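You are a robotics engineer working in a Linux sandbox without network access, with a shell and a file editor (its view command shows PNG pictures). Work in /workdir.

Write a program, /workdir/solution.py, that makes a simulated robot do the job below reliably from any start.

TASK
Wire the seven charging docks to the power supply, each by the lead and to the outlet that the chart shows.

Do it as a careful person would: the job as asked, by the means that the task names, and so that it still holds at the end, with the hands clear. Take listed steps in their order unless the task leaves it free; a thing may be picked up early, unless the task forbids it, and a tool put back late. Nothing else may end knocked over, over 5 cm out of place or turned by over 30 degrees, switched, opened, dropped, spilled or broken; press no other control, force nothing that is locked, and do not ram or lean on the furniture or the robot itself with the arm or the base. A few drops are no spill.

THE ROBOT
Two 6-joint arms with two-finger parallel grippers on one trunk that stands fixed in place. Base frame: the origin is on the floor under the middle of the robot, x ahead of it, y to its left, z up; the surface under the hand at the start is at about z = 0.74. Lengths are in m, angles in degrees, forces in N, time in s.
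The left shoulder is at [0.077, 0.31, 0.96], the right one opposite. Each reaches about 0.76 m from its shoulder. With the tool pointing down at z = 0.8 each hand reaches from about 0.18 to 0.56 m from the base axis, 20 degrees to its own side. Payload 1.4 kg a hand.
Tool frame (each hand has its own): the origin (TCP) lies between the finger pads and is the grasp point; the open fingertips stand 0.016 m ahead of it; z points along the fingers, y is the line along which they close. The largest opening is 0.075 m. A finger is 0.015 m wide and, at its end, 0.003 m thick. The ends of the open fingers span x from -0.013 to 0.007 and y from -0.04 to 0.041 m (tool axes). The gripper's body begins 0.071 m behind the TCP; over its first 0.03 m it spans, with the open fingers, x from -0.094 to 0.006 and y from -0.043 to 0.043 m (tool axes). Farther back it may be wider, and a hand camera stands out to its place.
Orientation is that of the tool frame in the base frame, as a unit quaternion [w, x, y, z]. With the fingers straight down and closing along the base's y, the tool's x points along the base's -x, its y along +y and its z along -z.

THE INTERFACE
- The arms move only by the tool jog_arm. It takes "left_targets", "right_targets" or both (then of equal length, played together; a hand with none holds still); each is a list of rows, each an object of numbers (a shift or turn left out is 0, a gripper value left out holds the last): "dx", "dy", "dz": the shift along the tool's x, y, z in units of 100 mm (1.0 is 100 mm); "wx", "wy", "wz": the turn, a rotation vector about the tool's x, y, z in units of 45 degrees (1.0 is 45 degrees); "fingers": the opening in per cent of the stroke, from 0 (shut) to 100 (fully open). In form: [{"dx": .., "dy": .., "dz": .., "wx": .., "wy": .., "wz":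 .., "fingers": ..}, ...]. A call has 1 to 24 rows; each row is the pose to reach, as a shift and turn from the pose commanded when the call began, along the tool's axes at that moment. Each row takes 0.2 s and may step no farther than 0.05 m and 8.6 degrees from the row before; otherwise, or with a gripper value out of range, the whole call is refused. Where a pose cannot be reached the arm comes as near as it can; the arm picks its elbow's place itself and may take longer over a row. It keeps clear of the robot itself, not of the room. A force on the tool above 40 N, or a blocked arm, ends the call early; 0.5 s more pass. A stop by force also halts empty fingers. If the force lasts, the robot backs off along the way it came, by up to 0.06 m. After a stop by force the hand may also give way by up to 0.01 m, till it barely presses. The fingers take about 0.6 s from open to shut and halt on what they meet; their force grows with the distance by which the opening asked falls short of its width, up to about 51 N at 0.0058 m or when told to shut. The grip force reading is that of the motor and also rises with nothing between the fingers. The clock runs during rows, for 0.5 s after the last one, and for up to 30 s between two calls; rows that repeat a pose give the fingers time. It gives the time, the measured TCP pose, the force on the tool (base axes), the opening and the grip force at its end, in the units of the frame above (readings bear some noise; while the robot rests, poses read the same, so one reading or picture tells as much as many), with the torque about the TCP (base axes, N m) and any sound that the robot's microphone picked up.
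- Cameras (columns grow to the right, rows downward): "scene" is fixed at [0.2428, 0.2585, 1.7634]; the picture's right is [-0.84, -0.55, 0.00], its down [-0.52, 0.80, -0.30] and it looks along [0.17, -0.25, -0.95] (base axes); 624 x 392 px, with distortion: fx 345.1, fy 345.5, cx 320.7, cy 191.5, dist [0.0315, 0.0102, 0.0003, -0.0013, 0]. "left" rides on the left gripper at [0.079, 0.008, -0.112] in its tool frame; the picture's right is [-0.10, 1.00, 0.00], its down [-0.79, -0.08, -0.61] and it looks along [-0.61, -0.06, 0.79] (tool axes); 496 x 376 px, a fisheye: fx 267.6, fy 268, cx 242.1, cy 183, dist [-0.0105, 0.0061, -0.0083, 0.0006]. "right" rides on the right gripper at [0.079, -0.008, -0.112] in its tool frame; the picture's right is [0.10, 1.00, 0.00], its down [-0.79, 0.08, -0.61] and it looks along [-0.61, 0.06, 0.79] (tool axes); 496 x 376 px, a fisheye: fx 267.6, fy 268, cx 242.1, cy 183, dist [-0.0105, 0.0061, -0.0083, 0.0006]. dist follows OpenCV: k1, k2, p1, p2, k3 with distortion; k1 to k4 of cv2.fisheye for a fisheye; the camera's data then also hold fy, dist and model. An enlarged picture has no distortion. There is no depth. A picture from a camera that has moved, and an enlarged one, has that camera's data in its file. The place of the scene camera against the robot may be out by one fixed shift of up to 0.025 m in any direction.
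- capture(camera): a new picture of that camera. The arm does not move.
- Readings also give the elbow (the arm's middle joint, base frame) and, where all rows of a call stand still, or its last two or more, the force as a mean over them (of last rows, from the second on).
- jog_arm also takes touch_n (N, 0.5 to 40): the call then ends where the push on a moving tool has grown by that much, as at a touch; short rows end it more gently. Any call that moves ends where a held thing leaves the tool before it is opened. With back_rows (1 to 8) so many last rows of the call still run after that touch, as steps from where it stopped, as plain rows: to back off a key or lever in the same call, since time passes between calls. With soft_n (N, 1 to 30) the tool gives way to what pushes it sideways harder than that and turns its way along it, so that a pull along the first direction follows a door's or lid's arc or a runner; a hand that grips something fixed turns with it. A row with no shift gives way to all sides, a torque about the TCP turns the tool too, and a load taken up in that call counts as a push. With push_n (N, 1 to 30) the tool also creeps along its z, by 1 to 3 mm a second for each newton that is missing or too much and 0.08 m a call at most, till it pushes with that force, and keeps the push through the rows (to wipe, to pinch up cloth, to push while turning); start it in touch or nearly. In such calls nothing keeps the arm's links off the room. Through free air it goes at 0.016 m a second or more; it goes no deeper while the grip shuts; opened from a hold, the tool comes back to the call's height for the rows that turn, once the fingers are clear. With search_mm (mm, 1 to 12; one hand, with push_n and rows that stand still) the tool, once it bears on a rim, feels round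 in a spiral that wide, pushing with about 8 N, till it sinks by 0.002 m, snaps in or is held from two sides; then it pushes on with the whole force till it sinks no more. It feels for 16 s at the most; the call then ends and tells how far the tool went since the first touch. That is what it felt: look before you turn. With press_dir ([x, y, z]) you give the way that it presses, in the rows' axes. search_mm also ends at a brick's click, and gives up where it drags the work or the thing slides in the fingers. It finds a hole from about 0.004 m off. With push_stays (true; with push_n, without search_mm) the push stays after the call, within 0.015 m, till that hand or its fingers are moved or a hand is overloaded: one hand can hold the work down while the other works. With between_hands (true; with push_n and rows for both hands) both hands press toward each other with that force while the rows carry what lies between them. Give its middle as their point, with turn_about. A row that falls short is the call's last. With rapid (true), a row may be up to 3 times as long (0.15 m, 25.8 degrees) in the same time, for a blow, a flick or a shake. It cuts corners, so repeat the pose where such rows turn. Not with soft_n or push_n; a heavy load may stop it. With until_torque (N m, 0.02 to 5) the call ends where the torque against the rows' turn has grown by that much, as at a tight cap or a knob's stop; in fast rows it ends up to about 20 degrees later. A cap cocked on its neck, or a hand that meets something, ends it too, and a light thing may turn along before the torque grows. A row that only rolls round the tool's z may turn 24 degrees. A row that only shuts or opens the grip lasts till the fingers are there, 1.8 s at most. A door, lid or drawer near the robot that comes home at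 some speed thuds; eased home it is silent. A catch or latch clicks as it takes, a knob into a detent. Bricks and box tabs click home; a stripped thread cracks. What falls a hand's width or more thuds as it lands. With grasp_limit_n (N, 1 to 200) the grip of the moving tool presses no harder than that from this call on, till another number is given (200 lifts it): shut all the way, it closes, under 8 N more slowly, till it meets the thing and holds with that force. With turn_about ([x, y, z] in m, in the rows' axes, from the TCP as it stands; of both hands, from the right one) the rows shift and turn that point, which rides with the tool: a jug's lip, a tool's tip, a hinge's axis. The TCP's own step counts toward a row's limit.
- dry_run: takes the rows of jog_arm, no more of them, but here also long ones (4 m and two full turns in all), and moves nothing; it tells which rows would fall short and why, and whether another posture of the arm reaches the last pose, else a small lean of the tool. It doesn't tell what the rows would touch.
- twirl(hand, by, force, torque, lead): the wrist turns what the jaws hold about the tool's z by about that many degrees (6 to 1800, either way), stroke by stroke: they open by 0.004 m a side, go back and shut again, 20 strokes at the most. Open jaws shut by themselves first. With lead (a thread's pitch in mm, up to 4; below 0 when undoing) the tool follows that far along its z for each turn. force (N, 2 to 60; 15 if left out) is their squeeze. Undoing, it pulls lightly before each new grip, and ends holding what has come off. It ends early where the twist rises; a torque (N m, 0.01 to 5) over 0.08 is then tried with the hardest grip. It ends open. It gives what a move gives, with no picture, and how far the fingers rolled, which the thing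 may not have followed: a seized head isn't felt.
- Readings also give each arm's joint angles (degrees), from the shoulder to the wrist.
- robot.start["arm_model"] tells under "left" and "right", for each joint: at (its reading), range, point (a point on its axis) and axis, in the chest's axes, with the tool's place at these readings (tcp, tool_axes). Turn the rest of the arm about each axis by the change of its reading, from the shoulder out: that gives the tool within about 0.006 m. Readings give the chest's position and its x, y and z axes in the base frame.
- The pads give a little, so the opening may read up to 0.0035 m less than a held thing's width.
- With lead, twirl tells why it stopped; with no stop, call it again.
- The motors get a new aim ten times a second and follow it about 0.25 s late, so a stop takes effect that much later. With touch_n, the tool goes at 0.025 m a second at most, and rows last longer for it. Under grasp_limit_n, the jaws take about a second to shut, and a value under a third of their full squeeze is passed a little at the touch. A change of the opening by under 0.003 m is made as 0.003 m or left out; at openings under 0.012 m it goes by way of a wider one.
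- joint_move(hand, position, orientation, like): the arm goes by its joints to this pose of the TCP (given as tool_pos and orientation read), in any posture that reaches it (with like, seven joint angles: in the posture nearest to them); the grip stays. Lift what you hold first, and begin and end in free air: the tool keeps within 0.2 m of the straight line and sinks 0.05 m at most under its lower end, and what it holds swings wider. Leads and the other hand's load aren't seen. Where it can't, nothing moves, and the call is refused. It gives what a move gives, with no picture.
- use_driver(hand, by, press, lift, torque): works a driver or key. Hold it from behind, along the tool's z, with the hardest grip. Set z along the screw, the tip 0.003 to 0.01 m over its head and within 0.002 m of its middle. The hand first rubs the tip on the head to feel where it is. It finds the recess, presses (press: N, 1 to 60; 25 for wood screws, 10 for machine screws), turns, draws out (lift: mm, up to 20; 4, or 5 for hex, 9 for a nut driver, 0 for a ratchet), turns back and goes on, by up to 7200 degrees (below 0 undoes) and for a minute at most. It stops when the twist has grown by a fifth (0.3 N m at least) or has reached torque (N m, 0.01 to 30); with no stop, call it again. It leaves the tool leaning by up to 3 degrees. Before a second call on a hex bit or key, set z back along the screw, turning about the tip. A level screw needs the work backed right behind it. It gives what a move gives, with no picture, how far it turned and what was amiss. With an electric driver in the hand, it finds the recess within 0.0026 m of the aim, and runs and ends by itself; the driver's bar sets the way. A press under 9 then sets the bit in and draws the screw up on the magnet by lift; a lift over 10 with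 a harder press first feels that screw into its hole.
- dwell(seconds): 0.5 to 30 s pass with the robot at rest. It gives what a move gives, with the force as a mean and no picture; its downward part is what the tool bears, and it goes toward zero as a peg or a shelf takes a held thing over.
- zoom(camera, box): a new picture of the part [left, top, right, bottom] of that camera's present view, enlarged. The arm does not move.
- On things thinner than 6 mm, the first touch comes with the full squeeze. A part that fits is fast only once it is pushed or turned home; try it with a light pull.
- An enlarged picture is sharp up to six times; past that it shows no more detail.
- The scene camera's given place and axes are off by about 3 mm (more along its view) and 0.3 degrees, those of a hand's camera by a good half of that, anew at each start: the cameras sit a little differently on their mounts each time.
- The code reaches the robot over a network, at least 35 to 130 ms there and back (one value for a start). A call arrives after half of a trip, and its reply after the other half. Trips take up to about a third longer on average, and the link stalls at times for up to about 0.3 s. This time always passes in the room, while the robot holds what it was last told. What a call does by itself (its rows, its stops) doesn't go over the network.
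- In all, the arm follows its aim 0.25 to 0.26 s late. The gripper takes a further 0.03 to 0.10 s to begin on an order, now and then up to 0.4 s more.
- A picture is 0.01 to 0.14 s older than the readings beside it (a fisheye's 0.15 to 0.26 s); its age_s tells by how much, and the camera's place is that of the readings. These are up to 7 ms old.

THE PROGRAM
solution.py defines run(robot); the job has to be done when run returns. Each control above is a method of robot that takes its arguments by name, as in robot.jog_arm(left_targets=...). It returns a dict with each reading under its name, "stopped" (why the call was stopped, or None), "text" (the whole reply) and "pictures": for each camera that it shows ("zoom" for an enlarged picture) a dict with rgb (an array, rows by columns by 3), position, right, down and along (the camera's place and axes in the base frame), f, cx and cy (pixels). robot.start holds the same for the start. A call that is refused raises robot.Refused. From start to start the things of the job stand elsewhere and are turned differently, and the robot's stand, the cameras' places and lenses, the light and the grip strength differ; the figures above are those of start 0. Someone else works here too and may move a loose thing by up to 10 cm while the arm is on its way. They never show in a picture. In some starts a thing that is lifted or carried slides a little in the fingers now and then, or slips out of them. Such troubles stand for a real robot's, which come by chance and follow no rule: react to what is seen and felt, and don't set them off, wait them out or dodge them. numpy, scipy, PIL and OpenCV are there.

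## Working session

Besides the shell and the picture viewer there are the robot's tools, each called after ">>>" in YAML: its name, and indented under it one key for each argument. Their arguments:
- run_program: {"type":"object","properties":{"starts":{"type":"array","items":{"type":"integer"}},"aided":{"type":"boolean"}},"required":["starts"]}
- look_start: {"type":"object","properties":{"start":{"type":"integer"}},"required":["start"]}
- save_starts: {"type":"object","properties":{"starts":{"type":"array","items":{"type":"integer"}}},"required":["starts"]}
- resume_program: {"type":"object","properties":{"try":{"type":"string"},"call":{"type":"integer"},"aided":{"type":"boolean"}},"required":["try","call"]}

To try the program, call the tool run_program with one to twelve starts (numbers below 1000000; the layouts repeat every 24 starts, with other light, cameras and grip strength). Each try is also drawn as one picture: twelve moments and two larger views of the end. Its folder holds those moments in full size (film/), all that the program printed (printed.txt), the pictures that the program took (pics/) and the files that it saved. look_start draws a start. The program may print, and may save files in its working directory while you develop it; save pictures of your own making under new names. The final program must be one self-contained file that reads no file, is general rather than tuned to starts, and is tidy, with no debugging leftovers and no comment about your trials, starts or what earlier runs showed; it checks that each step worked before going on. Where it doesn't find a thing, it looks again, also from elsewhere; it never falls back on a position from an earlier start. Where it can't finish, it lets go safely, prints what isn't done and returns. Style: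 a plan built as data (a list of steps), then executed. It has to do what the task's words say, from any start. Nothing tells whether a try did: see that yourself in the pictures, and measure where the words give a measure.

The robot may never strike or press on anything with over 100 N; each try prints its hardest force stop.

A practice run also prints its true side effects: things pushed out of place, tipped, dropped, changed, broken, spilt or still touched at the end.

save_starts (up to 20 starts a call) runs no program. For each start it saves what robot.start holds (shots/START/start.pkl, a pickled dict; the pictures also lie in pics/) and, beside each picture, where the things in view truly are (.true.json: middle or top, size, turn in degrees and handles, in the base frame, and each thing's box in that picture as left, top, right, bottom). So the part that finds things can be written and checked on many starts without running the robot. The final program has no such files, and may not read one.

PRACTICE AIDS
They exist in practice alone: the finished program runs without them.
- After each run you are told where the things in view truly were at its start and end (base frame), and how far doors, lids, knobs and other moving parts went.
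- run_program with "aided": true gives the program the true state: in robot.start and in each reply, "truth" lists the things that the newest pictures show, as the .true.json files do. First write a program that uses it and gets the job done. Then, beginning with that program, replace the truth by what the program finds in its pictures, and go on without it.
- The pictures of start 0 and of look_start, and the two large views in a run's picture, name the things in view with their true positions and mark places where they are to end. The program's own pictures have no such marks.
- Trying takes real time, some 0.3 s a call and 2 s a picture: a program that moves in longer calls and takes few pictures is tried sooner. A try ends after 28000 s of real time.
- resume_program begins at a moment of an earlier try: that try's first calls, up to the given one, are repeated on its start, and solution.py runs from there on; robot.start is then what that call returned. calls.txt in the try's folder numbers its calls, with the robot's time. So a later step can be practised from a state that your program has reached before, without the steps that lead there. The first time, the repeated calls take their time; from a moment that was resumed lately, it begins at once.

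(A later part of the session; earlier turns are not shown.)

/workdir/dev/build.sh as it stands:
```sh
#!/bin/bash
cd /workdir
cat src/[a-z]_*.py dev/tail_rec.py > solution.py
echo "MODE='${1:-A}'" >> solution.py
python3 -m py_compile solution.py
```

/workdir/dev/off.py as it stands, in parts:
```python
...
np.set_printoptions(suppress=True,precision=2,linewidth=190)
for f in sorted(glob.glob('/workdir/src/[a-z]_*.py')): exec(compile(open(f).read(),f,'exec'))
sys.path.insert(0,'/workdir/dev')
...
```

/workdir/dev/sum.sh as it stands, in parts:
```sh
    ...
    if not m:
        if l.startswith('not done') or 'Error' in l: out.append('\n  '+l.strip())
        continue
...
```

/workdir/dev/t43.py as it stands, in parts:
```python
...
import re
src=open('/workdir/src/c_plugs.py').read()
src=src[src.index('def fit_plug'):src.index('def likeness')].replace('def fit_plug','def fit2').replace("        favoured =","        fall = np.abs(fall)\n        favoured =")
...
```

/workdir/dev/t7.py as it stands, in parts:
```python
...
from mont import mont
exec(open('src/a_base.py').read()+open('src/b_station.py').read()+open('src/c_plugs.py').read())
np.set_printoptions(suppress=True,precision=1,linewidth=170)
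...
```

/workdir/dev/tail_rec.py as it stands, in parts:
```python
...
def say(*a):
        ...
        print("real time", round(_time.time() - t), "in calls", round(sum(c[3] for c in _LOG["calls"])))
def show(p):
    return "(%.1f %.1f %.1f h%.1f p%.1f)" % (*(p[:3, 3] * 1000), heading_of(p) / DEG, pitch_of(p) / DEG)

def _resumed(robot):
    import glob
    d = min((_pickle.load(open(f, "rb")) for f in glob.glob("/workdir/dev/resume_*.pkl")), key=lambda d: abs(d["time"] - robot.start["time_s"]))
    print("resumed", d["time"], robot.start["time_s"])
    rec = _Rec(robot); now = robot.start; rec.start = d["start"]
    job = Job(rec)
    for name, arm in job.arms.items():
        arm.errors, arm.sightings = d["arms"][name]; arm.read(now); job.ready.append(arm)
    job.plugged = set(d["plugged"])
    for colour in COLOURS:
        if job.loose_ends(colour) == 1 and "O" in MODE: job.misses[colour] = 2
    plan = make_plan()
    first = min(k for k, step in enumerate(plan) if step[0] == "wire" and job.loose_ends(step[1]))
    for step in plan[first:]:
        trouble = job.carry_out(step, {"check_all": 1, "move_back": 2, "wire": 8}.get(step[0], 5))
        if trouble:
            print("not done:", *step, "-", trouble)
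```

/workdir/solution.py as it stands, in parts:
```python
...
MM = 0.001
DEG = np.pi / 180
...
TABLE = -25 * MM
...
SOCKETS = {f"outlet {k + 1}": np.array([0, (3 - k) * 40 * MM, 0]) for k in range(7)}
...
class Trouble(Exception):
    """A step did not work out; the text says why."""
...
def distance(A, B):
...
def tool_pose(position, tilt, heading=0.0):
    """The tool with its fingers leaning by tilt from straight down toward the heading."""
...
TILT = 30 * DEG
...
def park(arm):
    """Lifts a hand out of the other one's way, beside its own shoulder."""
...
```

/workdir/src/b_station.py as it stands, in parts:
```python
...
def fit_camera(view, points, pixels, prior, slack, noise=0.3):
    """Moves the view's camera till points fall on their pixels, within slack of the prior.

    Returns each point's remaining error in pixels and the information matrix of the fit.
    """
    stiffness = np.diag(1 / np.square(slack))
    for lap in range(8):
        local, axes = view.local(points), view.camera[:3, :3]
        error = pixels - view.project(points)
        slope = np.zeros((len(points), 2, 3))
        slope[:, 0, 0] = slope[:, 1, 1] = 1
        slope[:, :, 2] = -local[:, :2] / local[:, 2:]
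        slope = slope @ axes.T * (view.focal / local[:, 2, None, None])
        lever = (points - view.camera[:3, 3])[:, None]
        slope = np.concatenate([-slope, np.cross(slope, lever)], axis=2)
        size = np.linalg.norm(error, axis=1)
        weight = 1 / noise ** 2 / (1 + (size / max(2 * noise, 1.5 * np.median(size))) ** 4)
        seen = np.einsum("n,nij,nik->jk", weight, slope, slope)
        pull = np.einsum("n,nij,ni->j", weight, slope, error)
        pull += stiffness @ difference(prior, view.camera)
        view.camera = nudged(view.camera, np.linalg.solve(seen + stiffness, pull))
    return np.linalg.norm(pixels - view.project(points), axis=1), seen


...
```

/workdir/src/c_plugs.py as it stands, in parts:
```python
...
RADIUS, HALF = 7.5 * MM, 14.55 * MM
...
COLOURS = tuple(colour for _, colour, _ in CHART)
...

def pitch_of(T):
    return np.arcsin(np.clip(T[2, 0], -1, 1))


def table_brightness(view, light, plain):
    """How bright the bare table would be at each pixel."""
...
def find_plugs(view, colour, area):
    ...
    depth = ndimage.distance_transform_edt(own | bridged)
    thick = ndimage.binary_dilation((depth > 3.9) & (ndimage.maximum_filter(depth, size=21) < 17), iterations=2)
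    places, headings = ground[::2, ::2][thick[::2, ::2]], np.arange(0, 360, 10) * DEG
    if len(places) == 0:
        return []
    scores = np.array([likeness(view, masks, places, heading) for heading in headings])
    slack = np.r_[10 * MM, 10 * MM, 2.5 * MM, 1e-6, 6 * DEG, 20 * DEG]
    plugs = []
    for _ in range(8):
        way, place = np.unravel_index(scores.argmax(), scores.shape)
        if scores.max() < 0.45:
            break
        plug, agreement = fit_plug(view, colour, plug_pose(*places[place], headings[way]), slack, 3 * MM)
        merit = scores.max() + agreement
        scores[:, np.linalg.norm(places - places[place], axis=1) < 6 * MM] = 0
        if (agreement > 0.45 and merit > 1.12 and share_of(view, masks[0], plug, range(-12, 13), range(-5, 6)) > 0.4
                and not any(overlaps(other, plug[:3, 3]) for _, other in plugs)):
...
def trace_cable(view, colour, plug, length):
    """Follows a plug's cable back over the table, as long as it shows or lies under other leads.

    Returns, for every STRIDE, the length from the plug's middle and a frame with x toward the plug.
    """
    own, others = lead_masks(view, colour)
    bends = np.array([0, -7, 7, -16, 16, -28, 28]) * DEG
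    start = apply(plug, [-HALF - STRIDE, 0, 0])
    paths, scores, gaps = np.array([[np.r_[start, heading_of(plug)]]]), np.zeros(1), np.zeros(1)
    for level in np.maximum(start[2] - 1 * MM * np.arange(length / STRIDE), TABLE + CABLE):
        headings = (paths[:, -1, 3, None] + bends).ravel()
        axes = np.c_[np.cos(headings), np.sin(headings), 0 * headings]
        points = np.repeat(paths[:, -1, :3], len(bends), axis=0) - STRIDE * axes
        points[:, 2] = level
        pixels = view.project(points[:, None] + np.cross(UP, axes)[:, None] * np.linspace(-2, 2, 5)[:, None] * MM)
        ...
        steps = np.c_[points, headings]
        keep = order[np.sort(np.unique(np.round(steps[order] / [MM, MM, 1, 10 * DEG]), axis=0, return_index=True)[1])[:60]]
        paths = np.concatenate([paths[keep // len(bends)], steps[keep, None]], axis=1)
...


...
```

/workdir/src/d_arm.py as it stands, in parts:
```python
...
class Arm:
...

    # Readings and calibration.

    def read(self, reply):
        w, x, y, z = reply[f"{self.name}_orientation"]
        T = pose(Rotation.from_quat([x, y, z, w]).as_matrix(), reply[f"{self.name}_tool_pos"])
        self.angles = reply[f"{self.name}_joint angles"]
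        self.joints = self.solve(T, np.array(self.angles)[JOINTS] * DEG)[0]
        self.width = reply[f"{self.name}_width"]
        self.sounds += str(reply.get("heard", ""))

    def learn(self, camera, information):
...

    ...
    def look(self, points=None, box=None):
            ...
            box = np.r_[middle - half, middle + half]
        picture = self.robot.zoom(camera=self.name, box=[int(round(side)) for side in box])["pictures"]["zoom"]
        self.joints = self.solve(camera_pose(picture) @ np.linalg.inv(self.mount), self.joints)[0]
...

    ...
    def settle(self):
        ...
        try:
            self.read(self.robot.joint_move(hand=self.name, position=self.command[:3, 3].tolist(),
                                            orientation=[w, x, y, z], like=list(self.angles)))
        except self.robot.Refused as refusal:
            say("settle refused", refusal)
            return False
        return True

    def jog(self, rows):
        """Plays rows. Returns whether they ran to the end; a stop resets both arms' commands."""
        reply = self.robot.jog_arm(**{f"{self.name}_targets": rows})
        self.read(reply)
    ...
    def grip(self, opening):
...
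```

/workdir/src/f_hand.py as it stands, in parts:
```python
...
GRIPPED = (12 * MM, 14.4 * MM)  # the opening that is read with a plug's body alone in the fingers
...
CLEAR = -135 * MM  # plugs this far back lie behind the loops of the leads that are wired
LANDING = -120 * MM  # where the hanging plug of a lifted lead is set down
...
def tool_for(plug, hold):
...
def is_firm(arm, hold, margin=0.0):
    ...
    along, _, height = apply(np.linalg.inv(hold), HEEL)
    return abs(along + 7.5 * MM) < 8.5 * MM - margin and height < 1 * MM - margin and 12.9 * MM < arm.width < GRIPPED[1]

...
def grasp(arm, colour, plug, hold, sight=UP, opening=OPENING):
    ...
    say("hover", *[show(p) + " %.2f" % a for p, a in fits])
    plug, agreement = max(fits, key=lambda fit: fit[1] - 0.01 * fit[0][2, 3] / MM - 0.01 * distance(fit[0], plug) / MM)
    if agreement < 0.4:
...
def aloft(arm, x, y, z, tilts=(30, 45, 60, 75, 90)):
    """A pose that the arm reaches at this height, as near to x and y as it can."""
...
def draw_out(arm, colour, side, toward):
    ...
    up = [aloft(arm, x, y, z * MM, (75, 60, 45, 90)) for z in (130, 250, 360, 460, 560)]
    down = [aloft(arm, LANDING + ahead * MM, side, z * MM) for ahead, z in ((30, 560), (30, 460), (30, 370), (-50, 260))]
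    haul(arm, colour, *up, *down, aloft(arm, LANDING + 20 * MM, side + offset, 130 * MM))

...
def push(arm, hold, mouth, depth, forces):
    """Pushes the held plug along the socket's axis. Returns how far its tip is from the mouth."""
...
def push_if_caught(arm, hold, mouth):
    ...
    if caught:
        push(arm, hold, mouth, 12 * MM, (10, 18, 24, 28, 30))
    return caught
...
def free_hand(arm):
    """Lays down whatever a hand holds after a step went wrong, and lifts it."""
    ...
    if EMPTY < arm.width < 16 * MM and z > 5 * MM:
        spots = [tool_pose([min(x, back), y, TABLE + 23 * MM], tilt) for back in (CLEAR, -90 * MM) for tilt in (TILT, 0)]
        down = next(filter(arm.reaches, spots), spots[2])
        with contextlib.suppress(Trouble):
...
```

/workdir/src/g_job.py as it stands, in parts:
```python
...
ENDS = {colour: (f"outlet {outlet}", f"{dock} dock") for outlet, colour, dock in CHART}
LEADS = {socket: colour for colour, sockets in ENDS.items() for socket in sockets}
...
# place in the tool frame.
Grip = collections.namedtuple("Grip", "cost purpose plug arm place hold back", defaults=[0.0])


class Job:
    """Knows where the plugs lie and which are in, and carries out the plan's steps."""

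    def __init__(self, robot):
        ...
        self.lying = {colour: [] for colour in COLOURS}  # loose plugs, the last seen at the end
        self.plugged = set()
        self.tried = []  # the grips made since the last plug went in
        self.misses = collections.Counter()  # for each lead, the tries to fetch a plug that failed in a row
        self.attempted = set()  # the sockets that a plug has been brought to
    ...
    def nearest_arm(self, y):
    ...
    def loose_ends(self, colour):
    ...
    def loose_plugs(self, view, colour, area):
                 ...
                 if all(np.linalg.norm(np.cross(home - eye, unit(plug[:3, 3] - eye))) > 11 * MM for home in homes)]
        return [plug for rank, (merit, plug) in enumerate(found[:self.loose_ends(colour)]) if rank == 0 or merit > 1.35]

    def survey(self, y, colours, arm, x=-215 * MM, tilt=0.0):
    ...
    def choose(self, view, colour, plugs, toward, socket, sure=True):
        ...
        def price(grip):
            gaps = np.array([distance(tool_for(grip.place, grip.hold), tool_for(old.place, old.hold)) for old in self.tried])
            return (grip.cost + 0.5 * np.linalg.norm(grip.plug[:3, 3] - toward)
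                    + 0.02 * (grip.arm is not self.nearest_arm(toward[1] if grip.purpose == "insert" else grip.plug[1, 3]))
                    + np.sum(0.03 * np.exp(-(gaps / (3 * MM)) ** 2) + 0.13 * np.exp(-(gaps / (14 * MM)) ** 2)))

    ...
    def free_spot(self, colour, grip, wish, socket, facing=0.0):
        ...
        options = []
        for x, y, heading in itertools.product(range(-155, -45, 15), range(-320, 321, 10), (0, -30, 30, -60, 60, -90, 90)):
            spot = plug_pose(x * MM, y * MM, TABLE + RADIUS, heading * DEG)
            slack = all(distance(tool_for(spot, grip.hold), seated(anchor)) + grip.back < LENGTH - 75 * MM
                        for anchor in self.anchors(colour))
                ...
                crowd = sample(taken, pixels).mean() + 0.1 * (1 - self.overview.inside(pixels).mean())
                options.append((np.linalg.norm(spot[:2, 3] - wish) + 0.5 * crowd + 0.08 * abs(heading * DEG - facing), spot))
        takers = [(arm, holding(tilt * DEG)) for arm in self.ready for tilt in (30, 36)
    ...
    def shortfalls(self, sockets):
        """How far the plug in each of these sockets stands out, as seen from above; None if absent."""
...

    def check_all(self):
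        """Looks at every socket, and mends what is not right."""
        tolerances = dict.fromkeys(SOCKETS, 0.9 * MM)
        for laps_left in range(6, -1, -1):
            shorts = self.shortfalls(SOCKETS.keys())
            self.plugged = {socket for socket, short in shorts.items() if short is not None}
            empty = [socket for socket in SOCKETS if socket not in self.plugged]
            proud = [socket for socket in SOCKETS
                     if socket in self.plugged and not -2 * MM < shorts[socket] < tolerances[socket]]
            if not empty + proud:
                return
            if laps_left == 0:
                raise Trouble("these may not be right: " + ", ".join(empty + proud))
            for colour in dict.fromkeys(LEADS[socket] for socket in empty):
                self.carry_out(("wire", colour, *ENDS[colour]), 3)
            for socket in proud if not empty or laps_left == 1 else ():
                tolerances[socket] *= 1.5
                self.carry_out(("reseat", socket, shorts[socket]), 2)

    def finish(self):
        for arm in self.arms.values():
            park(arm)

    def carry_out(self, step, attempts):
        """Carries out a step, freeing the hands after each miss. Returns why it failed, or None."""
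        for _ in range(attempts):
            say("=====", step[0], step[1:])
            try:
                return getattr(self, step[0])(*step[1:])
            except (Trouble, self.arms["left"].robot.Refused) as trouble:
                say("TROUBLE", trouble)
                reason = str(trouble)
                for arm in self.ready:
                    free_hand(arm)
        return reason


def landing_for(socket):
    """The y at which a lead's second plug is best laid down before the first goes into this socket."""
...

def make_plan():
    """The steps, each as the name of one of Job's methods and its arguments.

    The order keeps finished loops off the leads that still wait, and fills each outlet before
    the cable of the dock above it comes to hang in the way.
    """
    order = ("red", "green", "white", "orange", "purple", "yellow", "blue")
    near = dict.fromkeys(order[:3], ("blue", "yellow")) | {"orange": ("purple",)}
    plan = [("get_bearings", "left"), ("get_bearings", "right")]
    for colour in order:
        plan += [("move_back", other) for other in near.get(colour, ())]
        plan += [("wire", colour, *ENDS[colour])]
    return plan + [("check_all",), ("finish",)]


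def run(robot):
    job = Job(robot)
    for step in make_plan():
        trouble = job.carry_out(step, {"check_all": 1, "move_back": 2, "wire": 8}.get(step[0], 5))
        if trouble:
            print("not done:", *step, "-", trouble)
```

```bash
cd /workdir; python3 - <<'E'
def sub(s,a,b):
    assert s.count(a)==1,(s.count(a),a)
    return s.replace(a,b)
p='src/d_arm.py'; s=open(p).read()
s=sub(s,'''    # Readings and calibration.

''','''    # Readings and calibration.

    def ask(self, control, **arguments):
        """Calls one of the robot's controls."""
        try:
            return getattr(self.robot, control)(**arguments)
        except self.robot.Refused as refusal:
            raise Trouble(f"the robot refused {control}: {refusal}") from refusal

''')
s=sub(s,'''picture = self.robot.zoom(camera=self.name, box=[int(round(side)) for side in box])["pictures"]["zoom"]''',
        '''picture = self.ask("zoom", camera=self.name, box=[int(round(side)) for side in box])["pictures"]["zoom"]''')
s=sub(s,'''            self.read(self.robot.joint_move(hand=self.name, position=self.command[:3, 3].tolist(),
                                            orientation=[w, x, y, z], like=list(self.angles)))
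        except self.robot.Refused as refusal:
            say("settle refused", refusal)
''','''            self.read(self.ask("joint_move", hand=self.name, position=self.command[:3, 3].tolist(),
                               orientation=[w, x, y, z], like=list(self.angles)))
        except Trouble:
            say("settle refused")
''')
s=sub(s,'''reply = self.robot.jog_arm(**{f"{self.name}_targets": rows})''','''reply = self.ask("jog_arm", **{f"{self.name}_targets": rows})''')
open(p,'w').write(s)

p='src/f_hand.py'; s=open(p).read()
s=sub(s,'''        push(arm, hold, mouth, 12 * MM, (10, 18, 24, 28, 30))''','''        push(arm, hold, mouth, 12 * MM, (10, 18, 20) if "snap" in arm.sounds else (10, 18, 24, 28, 30))''')
s=sub(s,'''    return abs(along + 7.5 * MM) < 8.5 * MM - margin and height < 1 * MM - margin and 12.9 * MM < arm.width < GRIPPED[1]''',
'''    return (abs(along + 7.5 * MM) < 8.5 * MM - margin and height < 1 * MM - margin
            and 12.9 * MM < arm.width < GRIPPED[1])''')
s=sub(s,'''    plug, agreement = max(fits, key=lambda fit: fit[1] - 0.01 * fit[0][2, 3] / MM - 0.01 * distance(fit[0], plug) / MM)''',
'''    plug, agreement = max(fits, key=lambda fit: fit[1] - 0.01 * (fit[0][2, 3] + distance(fit[0], plug)) / MM)''')
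s=sub(s,'''    down = [aloft(arm, LANDING + ahead * MM, side, z * MM) for ahead, z in ((30, 560), (30, 460), (30, 370), (-50, 260))]''',
'''    down = [aloft(arm, LANDING + ahead * MM, side, z * MM)
            for ahead, z in ((30, 560), (30, 460), (30, 370), (-50, 260))]''')
s=sub(s,'''        spots = [tool_pose([min(x, back), y, TABLE + 23 * MM], tilt) for back in (CLEAR, -90 * MM) for tilt in (TILT, 0)]''',
'''        spots = [tool_pose([min(x, back), y, TABLE + 23 * MM], tilt)
                 for back in (CLEAR, -90 * MM) for tilt in (TILT, 0)]''')
open(p,'w').write(s)

p='src/c_plugs.py'; s=open(p).read()
s=sub(s,'''        keep = order[np.sort(np.unique(np.round(steps[order] / [MM, MM, 1, 10 * DEG]), axis=0, return_index=True)[1])[:60]]''',
'''        cells = np.round(steps[order] / [MM, MM, 1, 10 * DEG])
        keep = order[np.sort(np.unique(cells, axis=0, return_index=True)[1])[:60]]''')
open(p,'w').write(s)

p='src/g_job.py'; s=open(p).read()
s=sub(s,'''Grip = collections.namedtuple("Grip", "cost purpose plug arm place hold back", defaults=[0.0])
''','''Grip = collections.namedtuple("Grip", "cost purpose plug arm place hold back", defaults=[0.0])

# A step of the plan: the name of one of Job's methods, its arguments, and how often it may be tried.
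Step = collections.namedtuple("Step", "action arguments attempts")
''')
s=sub(s,'''        self.plugged = set()
''','''        self.plugged = set()
        self.home = set()  # the sockets whose plugs the last check saw fully in
''')
s=sub(s,'''        return [plug for rank, (merit, plug) in enumerate(found[:self.loose_ends(colour)]) if rank == 0 or merit > 1.35]''',
'''        return [plug for rank, (merit, plug) in enumerate(found[:self.loose_ends(colour)])
                if rank == 0 or merit > 1.35]''')
s=sub(s,'''            gaps = np.array([distance(tool_for(grip.place, grip.hold), tool_for(old.place, old.hold)) for old in self.tried])
            return (grip.cost + 0.5 * np.linalg.norm(grip.plug[:3, 3] - toward)
                    + 0.02 * (grip.arm is not self.nearest_arm(toward[1] if grip.purpose == "insert" else grip.plug[1, 3]))
''','''            tool = tool_for(grip.place, grip.hold)
            gaps = np.array([distance(tool, tool_for(old.place, old.hold)) for old in self.tried])
            handy = self.nearest_arm(toward[1] if grip.purpose == "insert" else grip.plug[1, 3])
            return (grip.cost + 0.5 * np.linalg.norm(grip.plug[:3, 3] - toward) + 0.02 * (grip.arm is not handy)
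''')
s=sub(s,'''        for x, y, heading in itertools.product(range(-155, -45, 15), range(-320, 321, 10), (0, -30, 30, -60, 60, -90, 90)):
''','''        headings = np.array([0, -30, 30, -60, 60, -90, 90]) * DEG
        for x, y, heading in itertools.product(range(-155, -45, 15), range(-320, 321, 10), headings):
''')
s=sub(s,"TABLE + RADIUS, heading * DEG)\n            slack","TABLE + RADIUS, heading)\n            slack")
s=sub(s,'''                options.append((np.linalg.norm(spot[:2, 3] - wish) + 0.5 * crowd + 0.08 * abs(heading * DEG - facing), spot))''',
'''                cost = np.linalg.norm(spot[:2, 3] - wish) + 0.5 * crowd + 0.08 * abs(heading - facing)
                options.append((cost, spot))''')
a=s.index("    def check_all(self):"); b=s.index("def landing_for")
s=s[:a]+'''    def check_all(self):
        """Looks at every socket, and mends what is not right."""
        tolerances = {socket: (0.9 if "dock" in socket else 0.6) * MM for socket in SOCKETS}
        for laps_left in range(6, -1, -1):
            shorts = self.shortfalls(SOCKETS.keys())
            self.plugged = {socket for socket, short in shorts.items() if short is not None}
            self.home = {socket for socket in self.plugged if -2 * MM < shorts[socket] < tolerances[socket]}
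            if len(self.home) == len(SOCKETS) or laps_left == 0:
                return
            unwired = [colour for colour in COLOURS if self.loose_ends(colour)]
            proud = sorted(self.plugged - self.home)
            for colour in unwired:
                self.carry_out(Step("wire", (colour, *ENDS[colour]), 3))
            for socket in proud if not unwired or laps_left == 1 else ():
                tolerances[socket] = min(1.5 * tolerances[socket], 2 * MM)
                self.carry_out(Step("reseat", (socket, shorts[socket]), 2))

    def finish(self):
        """Takes both hands clear of the work."""
        for arm in self.arms.values():
            park(arm)

    def carry_out(self, step):
        """Carries out a step, freeing the hands after each miss. Returns why it failed, or None."""
        reason = None
        for _ in range(step.attempts):
            say("=====", step[0], step[1])
            try:
                return getattr(self, step.action)(*step.arguments)
            except (Trouble, np.linalg.LinAlgError) as trouble:
                say("TROUBLE", trouble)
                reason = str(trouble)
                for arm in self.ready:
                    free_hand(arm)
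        return reason


'''+s[b:]
a=s.index("def make_plan")
s=s[:a]+'''def make_plan():
    """The steps of the job.

    The order keeps finished loops off the leads that still wait, and fills each outlet before
    the cable of the dock above it comes to hang in the way.
    """
    order = ("red", "green", "white", "orange", "purple", "yellow", "blue")
    near = dict.fromkeys(order[:3], ("blue", "yellow")) | {"orange": ("purple",)}
    plan = [Step("get_bearings", (hand,), 5) for hand in ("left", "right")]
    for colour in order:
        plan += [Step("move_back", (other,), 2) for other in near.get(colour, ())]
        plan += [Step("wire", (colour, *ENDS[colour]), 8)]
    return plan + [Step("check_all", (), 3), Step("finish", (), 5)]


def run(robot):
    job = Job(robot)
    for step in make_plan():
        trouble = job.carry_out(step)
        if trouble:
            print(f"gave up on {step.action}({', '.join(step.arguments)}): {trouble}")
    for socket in SOCKETS:
        if socket not in job.home:
            print(f"not done: no {LEADS[socket]} plug is seen to be fully in {socket}")
    print(f"{len(job.home)} of {len(SOCKETS)} plugs are seen to be fully in")
'''
open(p,'w').write(s)

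p='dev/tail_rec.py'; s=open(p).read()
s=sub(s,'''if step[0] == "wire" and job.loose_ends(step[1]))''','''if step[0] == "wire" and job.loose_ends(step[1][0]))''')
s=sub(s,'''job.carry_out(step, {"check_all": 1, "move_back": 2, "wire": 8}.get(step[0], 5))''','job.carry_out(step)')
open(p,'w').write(s)
E
cat > dev/clean.py <<'E'
import glob,re,sys
out=sys.argv[1] if len(sys.argv)>1 else '/workdir/solution.py'
text="\n\n\n".join(open(f).read().strip('\n') for f in sorted(glob.glob('/workdir/src/[a-z]_*.py')))+"\n"
text=re.sub(r"(?m)^ *say\(.*\n","",text)
open(out,'w').write(text); compile(text,out,'exec')
for k,l in enumerate(text.split('\n')):
    if len(l)>120 or 'say(' in l or 'show(' in l: print(k+1,len(l),l)
print(len(text.split('\n')),'lines')
E
python3 dev/clean.py /tmp/clean.py; python3 -m pyflakes /tmp/clean.py 2>&1 | head; python3 - <<'E'
import ast,re
src=open('/tmp/clean.py').read(); t=ast.parse(src)
names=[n.name for n in ast.walk(t) if isinstance(n,(ast.FunctionDef,ast.ClassDef))]+[x.id for n in t.body if isinstance(n,ast.Assign) for tg in n.targets for x in ast.walk(tg) if isinstance(x,ast.Name)]
print([n for n in names if len(re.findall(r'\b'+n+r'\b',src))<2])
for f in ast.walk(t):
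    if isinstance(f,ast.FunctionDef):
        st={x.id for x in ast.walk(f) if isinstance(x,ast.Name) and isinstance(x.ctx,ast.Store)}|{a.arg for a in f.args.args}
        ld={x.id for x in ast.walk(f) if isinstance(x,ast.Name) and isinstance(x.ctx,ast.Load)}
        if st-ld-{'_','self'}: print(f.name,st-ld-{'_','self'})
E
```

```text
1712 lines
python3.13: No module named pyflakes
['pitch_of', 'run']
fit_camera {'lap'}
```

```bash
cd /workdir; python3 - <<'E'
p='src/c_plugs.py'; s=open(p).read()
d='''def pitch_of(T):
    return np.arcsin(np.clip(T[2, 0], -1, 1))


'''
assert d in s; open(p,'w').write(s.replace(d,''))
p='dev/tail_rec.py'; s=open(p).read(); open(p,'w').write(s.replace("def show(p):",d+"def show(p):"))
p='src/b_station.py'; s=open(p).read(); open(p,'w').write(s.replace("for lap in range(8)","for _ in range(8)"))
p='dev/sum.sh'; s=open(p).read(); open(p,'w').write(s.replace("l.startswith('not done')","l.startswith(('not done','gave up'))"))
E
python3 dev/clean.py /tmp/clean.py; dev/build.sh B
```

```text
1708 lines
```

>>> run_program:
  starts: [148,150,151,154,155,156,159,160,162,164,165,181]

```text
start 148: the program ran to its end; ended at 1140 s after 758 calls; force stops 0; side effects: none; picture: runs/027_start148/film.png
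truly, at the start (base frame, m): red lead middle [0.423, 0.164, 0.743]; red plug middle [0.506, 0.245, 0.747], turned 122.0 degrees; red plug middle [0.533, 0.207, 0.747], turned 124.0 degrees; blue lead middle [0.338, 0.167, 0.744]; blue plug middle [0.454, 0.179, 0.748], turned 82.0 degrees; blue plug middle [0.451, 0.13, 0.748], turned 80.0 degrees; yellow lead middle [0.298, 0.086, 0.743]; yellow plug middle [0.415, 0.092, 0.747], turned 81.0 degrees; yellow plug middle [0.408, 0.046, 0.747], turned 81.0 degrees; green lead middle [0.291, -0.002, 0.743]; green plug middle [0.408, 0.003, 0.747], turned 81.0 degrees; green plug middle [0.401, -0.042, 0.747], turned 81.0 degrees; white lead middle [0.309, -0.098, 0.743]; white plug middle [0.426, -0.099, 0.747], turned 78.0 degrees; white plug middle [0.417, -0.144, 0.747], turned 78.0 degrees; orange lead middle [0.338, -0.194, 0.743]
truly, at the end (base frame, m): red lead middle [0.432, 0.18, 0.77]; red plug middle [0.556, 0.16, 0.819], turned 90.0 degrees; red plug middle [0.481, 0.1, 0.764], turned 90.0 degrees; blue lead middle [0.422, -0.036, 0.77]; blue plug middle [0.481, 0.02, 0.764], turned 91.0 degrees; blue plug middle [0.556, -0.02, 0.819], turned 90.0 degrees; yellow lead middle [0.424, -0.087, 0.769]; yellow plug middle [0.556, -0.11, 0.819], turned 90.0 degrees; yellow plug middle [0.481, -0.14, 0.764], turned 90.0 degrees; green lead middle [0.43, 0.174, 0.775]; green plug middle [0.481, 0.06, 0.764], turned 90.0 degrees; green plug middle [0.556, 0.25, 0.819], turned 90.0 degrees; white lead middle [0.434, 0.064, 0.772]; white plug middle [0.48, -0.02, 0.764], turned 91.0 degrees; white plug middle [0.556, 0.07, 0.819], turned 90.0 degrees; orange lead middle [0.424, -0.216, 0.767]

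[c703 v134] socket True [0.   0.78 0.28] tip [-13.08   0.23  -0.28] bias [-0.05  0.16 -0.22 -0.14  0.06  0.1 ] elbow 92
[c707 v134] near [-3.14 -0.4  -0.18]
[c708 v134] poke [ 4.58 -1.04 -1.14]
[c709 v134]   push (4, 4) [6.13 0.33 0.77] 0.0135 
[c710 v134]   push (8, 11, 11) [10.    1.26  1.9 ] 0.0135 
[c711 v134]   stop: stopped in row 5 (left hand): the arm was blocked; the commanded pose is now the measured one
[c711 v134]   push (11, 15, 18, 20, 20) [14.4  -0.16  1.3 ] 0.0135 snap
[c715 v134] ===== connect ('scrubber dock',)
[c719 v135] survey right -30 blue(-91.5 -38.8 -19.1 h-13.6 p-6.0)
[c721 v136] crossing 0
[c721 v136] choice insert right 0.00 (-90.0 -41.1 -18.9 h-15.3 p-0.6) 1 place (-90.0 -41.1 -18.9 h-15.3 p-0.6) hold (11.0 0.0 -11.0 h0.0 p0.0)
[c724 v137] hover (-89.7 -40.9 -17.2 h-15.2 p0.6) 1.00 (-92.5 -40.3 -15.2 h-15.1 p-1.4) 1.00 (-98.2 -39.0 -11.2 h-15.0 p-5.4) 0.70 (-90.6 -40.8 -16.6 h-15.2 p0.0) 1.00
[c726 v137] down -0.3 [-2.15 -0.96 -0.3 ]
[c727 v137] grip 0.0135
[c729 v138] held (12.6 -0.1 -10.2 h-0.2 p2.5) 0.94 heel [-10.08   0.02  -6.22] expected [-8.97  0.   -6.  ] w 0.0135
[c729 v138] fit True draped False
[c730 v138]   haul (-145.4 -29.2 78.7 h-14.9 p-0.4) strain 0.2 0.0135
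[c731 v138]   haul (-90.0 -19.2 79.2 h-10.2 p-0.8) strain 0.1 0.0135
[c732 v138]   haul (-37.6 -10.7 79.4 h-4.9 p-2.2) strain 0.4 0.0135
[c733 v138]   haul (15.3 0.5 79.5 h0.5 p-2.3) strain 0.2 0.0135
[c734 v138]   haul (18.1 1.0 55.1 h0.3 p-2.3) strain 0.1 0.0135
[c737 v140] held (12.0 -0.1 -10.0 h-0.1 p1.9) 0.94 heel [-9.45  0.11 -6.53] expected [-10.08   0.02  -6.22] w 0.0135
[c737 v140] socket True [-0.   -0.07  1.36] tip [-12.8   -0.88  -1.71] bias [-0.05  0.11 -0.27 -0.21 -0.01  0.  ] elbow 64
[c739 v140] near [-2.67 -0.51  0.04]
[c740 v140] poke [ 6.14  0.48 -0.45]
[c741 v140]   push (4, 4) [8.3  0.07 0.7 ] 0.0135 
[c742 v140]   push (8, 11, 11) [13.47 -0.96  1.47] 0.0135 
[c743 v140]   push (11, 15, 18, 20, 20) [20.88 -2.25  3.13] 0.0135 snap
[c747 v140] ===== check_all ()
[c757 v144] shortfalls {'battery dock': [-0.1, -0.1], 'mister dock': [0.2, 0.0], 'outlet 1': [0.1, 0.1], 'outlet 2': [-0.1, -0.0], 'outlet 3': [0.2, 0.4], 'outlet 4': [-0.1, 0.0], 'outlet 5': [-0.1, 0.1], 'outlet 6': [-0.3, 0.1], 'outlet 7': [0.1, -0.1], 'pager dock': [-0.0], 'radio dock': [-0.3, -0.5], 'scanner dock': [0.6, 0.2], 'scrubber dock': [0.1, 0.5], 'torch dock': [0.2]} set()
[c757 v144] ===== finish ()
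14 of 14 plugs are seen to be fully in
real time 2268 in calls 2198

start 150: the program ran to its end; ended at 1382 s after 887 calls; force stops 0; side effects: none; picture: runs/027_start150/film.png
truly, at the start (base frame, m): red lead middle [0.417, 0.108, 0.743]; red plug middle [0.498, 0.194, 0.747], turned 124.0 degrees; red plug middle [0.523, 0.156, 0.747], turned 124.0 degrees; blue lead middle [0.287, 0.153, 0.743]; blue plug middle [0.393, 0.103, 0.747], turned 53.0 degrees; blue plug middle [0.366, 0.068, 0.747], turned 55.0 degrees; yellow lead middle [0.286, 0.03, 0.743]; yellow plug middle [0.402, 0.011, 0.747], turned 69.0 degrees; yellow plug middle [0.385, -0.032, 0.747], turned 69.0 degrees; green lead middle [0.351, -0.06, 0.743]; green plug middle [0.466, -0.082, 0.747], turned 68.0 degrees; green plug middle [0.449, -0.125, 0.747], turned 68.0 degrees; white lead middle [0.31, -0.226, 0.743]; white plug middle [0.424, -0.199, 0.747], turned 92.0 degrees; white plug middle [0.426, -0.244, 0.747], turned 92.0 degrees; orange lead middle [0.335, -0.321, 0.745]
truly, at the end (base frame, m): red lead middle [0.424, 0.069, 0.767]; red plug middle [0.556, 0.06, 0.819], turned 90.0 degrees; red plug middle [0.481, 0.0, 0.764], turned 90.0 degrees; blue lead middle [0.472, -0.073, 0.78]; blue plug middle [0.556, -0.12, 0.819], turned 90.0 degrees; blue plug middle [0.481, -0.08, 0.764], turned -91.0 degrees; yellow lead middle [0.426, -0.183, 0.771]; yellow plug middle [0.556, -0.21, 0.819], turned 90.0 degrees; yellow plug middle [0.481, -0.24, 0.764], turned 90.0 degrees; green lead middle [0.438, 0.074, 0.776]; green plug middle [0.481, -0.04, 0.764], turned 90.0 degrees; green plug middle [0.556, 0.15, 0.819], turned 90.0 degrees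; white lead middle [0.455, -0.075, 0.773]; white plug middle [0.481, -0.12, 0.764], turned 90.0 degrees; white plug middle [0.556, -0.03, 0.819], turned 90.0 degrees; orange lead middle [0.426, -0.32, 0.767]
 strain 2.1 0.0133
[c829 v158]   haul (-83.8 78.9 78.8 h-42.8 p2.8) strain 0.5 0.0133
[c830 v158]   haul (-59.9 42.9 83.6 h-1.4 p4.0) strain 0.5 0.0133
[c831 v158]   haul (-60.2 43.0 43.3 h-1.0 p3.6) strain 0.7 0.0133
[c832 v158]   haul (-57.0 42.1 2.6 h-1.0 p4.0) strain 0.7 0.0133
[c835 v160] held (12.3 0.1 -13.8 h0.7 p-4.5) 0.62 heel [-9.21 -0.   -3.79] expected [-8.9  -0.14 -3.82] w 0.0133
[c835 v160] socket False [ 0.   0.  -0.6] tip [-11.07   1.17   1.84] bias [-0.05 -0.1   0.02 -0.87  0.37  0.18] elbow 71
[c838 v160] near [-5.92  0.3   0.13]
[c839 v160] poke [ 5.56 -0.52 -0.75]
[c840 v160]   push (4, 4) [7.39 2.11 0.73] 0.0133 
[c841 v160]   push (8, 11, 11) [10.99  4.08  1.94] 0.0133 
[c842 v160]   push (11, 15, 18, 20, 20) [21.01  6.38  3.36] 0.0133 snap
[c855 v164] shortfalls {'battery dock': [-0.0, -0.2], 'mister dock': [0.1, 0.0], 'outlet 1': [-0.0, 0.1], 'outlet 2': [-0.1, -0.1], 'outlet 3': [-0.2, 0.0], 'outlet 4': [1.6, 1.7], 'outlet 5': [0.1, 0.2], 'outlet 6': [-0.3, 0.1], 'outlet 7': [-0.0, -0.0], 'pager dock': [-0.0], 'radio dock': [-0.2, -0.0], 'scanner dock': [0.2, 0.2], 'scrubber dock': [-0.1, -0.1], 'torch dock': [0.1]} set()
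[c855 v164] ===== reseat ('outlet 4', np.float64(0.0015774466021348868))
[c862 v166] hover (-14.1 -0.2 0.3 h1.3 p-0.3) 1.00 (-17.3 -0.3 2.5 h1.3 p-2.5) 1.00 (-18.7 0.4 11.3 h2.5 p1.5) 0.26
[c864 v166] down -0.4 [-0.57  0.2  -0.44]
[c865 v166] grip 0.0133
[c866 v166]   push (4, 4) [11.7  -0.72  1.75] 0.0133 
[c867 v166]   stop: stopped in row 3 (right hand): the arm was blocked; the commanded pose is now the measured one
[c867 v166]   push (8, 11, 11) [11.5  -0.14  1.32] 0.0133 
[c869 v166]   stop: stopped in row 7 (right hand): the arm was blocked; the commanded pose is now the measured one
[c869 v166]   push (11, 15, 18, 20, 20) [13.3  -0.48  2.14] 0.0133 
[c871 v166]   stop: stopped in row 9 (right hand): the arm was blocked; the commanded pose is now the measured one
[c871 v166]   push (12, 18, 23, 26, 26) [14.79 -0.76  3.24] 0.0133 
[c886 v170] shortfalls {'battery dock': [0.0, -0.2], 'mister dock': [0.2, 0.0], 'outlet 1': [0.1, 0.1], 'outlet 2': [-0.1, -0.1], 'outlet 3': [-0.1, -0.1], 'outlet 4': [0.1, 0.2], 'outlet 5': [-0.0, 0.1], 'outlet 6': [-0.4, 0.1], 'outlet 7': [0.0, 0.0], 'pager dock': [-0.0], 'radio dock': [-0.1, -0.1], 'scanner dock': [0.5, 0.2], 'scrubber dock': [-0.2, -0.1], 'torch dock': [0.1]} set()
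[c886 v170] ===== finish ()
14 of 14 plugs are seen to be fully in
real time 3022 in calls 2935

start 151: the program ran to its end; ended at 1075 s after 745 calls; force stops 0; side effects: none; picture: runs/027_start151/film.png
truly, at the start (base frame, m): red lead middle [0.391, 0.255, 0.743]; red plug middle [0.501, 0.293, 0.747], turned 97.0 degrees; red plug middle [0.507, 0.247, 0.747], turned 97.0 degrees; blue lead middle [0.268, 0.097, 0.744]; blue plug middle [0.356, 0.178, 0.747], turned 124.0 degrees; blue plug middle [0.379, 0.132, 0.748], turned 117.0 degrees; yellow lead middle [0.328, 0.147, 0.744]; yellow plug middle [0.447, 0.134, 0.747], turned 72.0 degrees; yellow plug middle [0.426, 0.089, 0.747], turned 73.0 degrees; green lead middle [0.344, 0.063, 0.743]; green plug middle [0.458, 0.032, 0.747], turned 64.0 degrees; green plug middle [0.437, -0.008, 0.747], turned 64.0 degrees; white lead middle [0.282, -0.08, 0.743]; white plug middle [0.398, -0.098, 0.747], turned 70.0 degrees; white plug middle [0.383, -0.141, 0.747], turned 70.0 degrees; orange lead middle [0.265, -0.222, 0.743]
truly, at the end (base frame, m): red lead middle [0.421, 0.165, 0.767]; red plug middle [0.556, 0.16, 0.819], turned 90.0 degrees; red plug middle [0.481, 0.1, 0.764], turned 90.0 degrees; blue lead middle [0.422, -0.039, 0.777]; blue plug middle [0.555, -0.021, 0.819], turned -88.0 degrees; blue plug middle [0.481, 0.02, 0.764], turned -91.0 degrees; yellow lead middle [0.425, -0.086, 0.769]; yellow plug middle [0.556, -0.11, 0.819], turned 90.0 degrees; yellow plug middle [0.481, -0.14, 0.764], turned 90.0 degrees; green lead middle [0.436, 0.175, 0.776]; green plug middle [0.481, 0.06, 0.764], turned 90.0 degrees; green plug middle [0.556, 0.25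, 0.819], turned 90.0 degrees; white lead middle [0.433, 0.064, 0.775]; white plug middle [0.481, -0.02, 0.764], turned 90.0 degrees; white plug middle [0.556, 0.07, 0.819], turned 91.0 degrees; orange lead middle [0.424, -0.215, 0.768]
694 v135]   push (8, 11, 11) [11.64  3.08  1.68] 0.0136 
[c695 v135]   stop: stopped in row 5 (left hand): the arm was blocked; the commanded pose is now the measured one
[c695 v135]   push (11, 15, 18, 20, 20) [16.31 -0.13  0.97] 0.0136 snap
[c699 v135] ===== connect ('scrubber dock',)
[c703 v136] survey right -30 blue(-146.5 -58.9 -19.7 h-54.8 p-1.6)
[c705 v137] crossing 0
[c705 v137] choice insert right 0.09 (-147.4 -61.7 -19.7 h-56.5 p-1.8) 1 place (-147.4 -61.7 -19.7 h-56.5 p-1.8) hold (14.0 0.0 -14.5 h0.0 p0.0)
[c708 v138] hover (-145.7 -62.5 -17.7 h-56.0 p1.1) 1.00 (-147.4 -60.1 -15.6 h-56.0 p-1.0) 1.00 (-151.0 -55.3 -11.5 h-56.0 p-4.9) 0.70 (-146.1 -61.9 -17.2 h-56.0 p0.8) 1.00
[c710 v138] down 1.0 [-0.03  0.68  1.01]
[c711 v138] grip 0.0136
[c713 v139] held (17.1 -0.3 -14.5 h-0.7 p2.4) 0.86 heel [-14.36   0.15  -1.75] expected [-12.24   0.    -1.61] w 0.0136
[c713 v139] fit True draped False
[c714 v139]   haul (-177.0 -15.9 82.3 h-56.1 p1.8) strain 0.2 0.0136
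[c715 v139]   haul (-111.7 -10.4 85.2 h-37.3 p0.1) strain 0.2 0.0136
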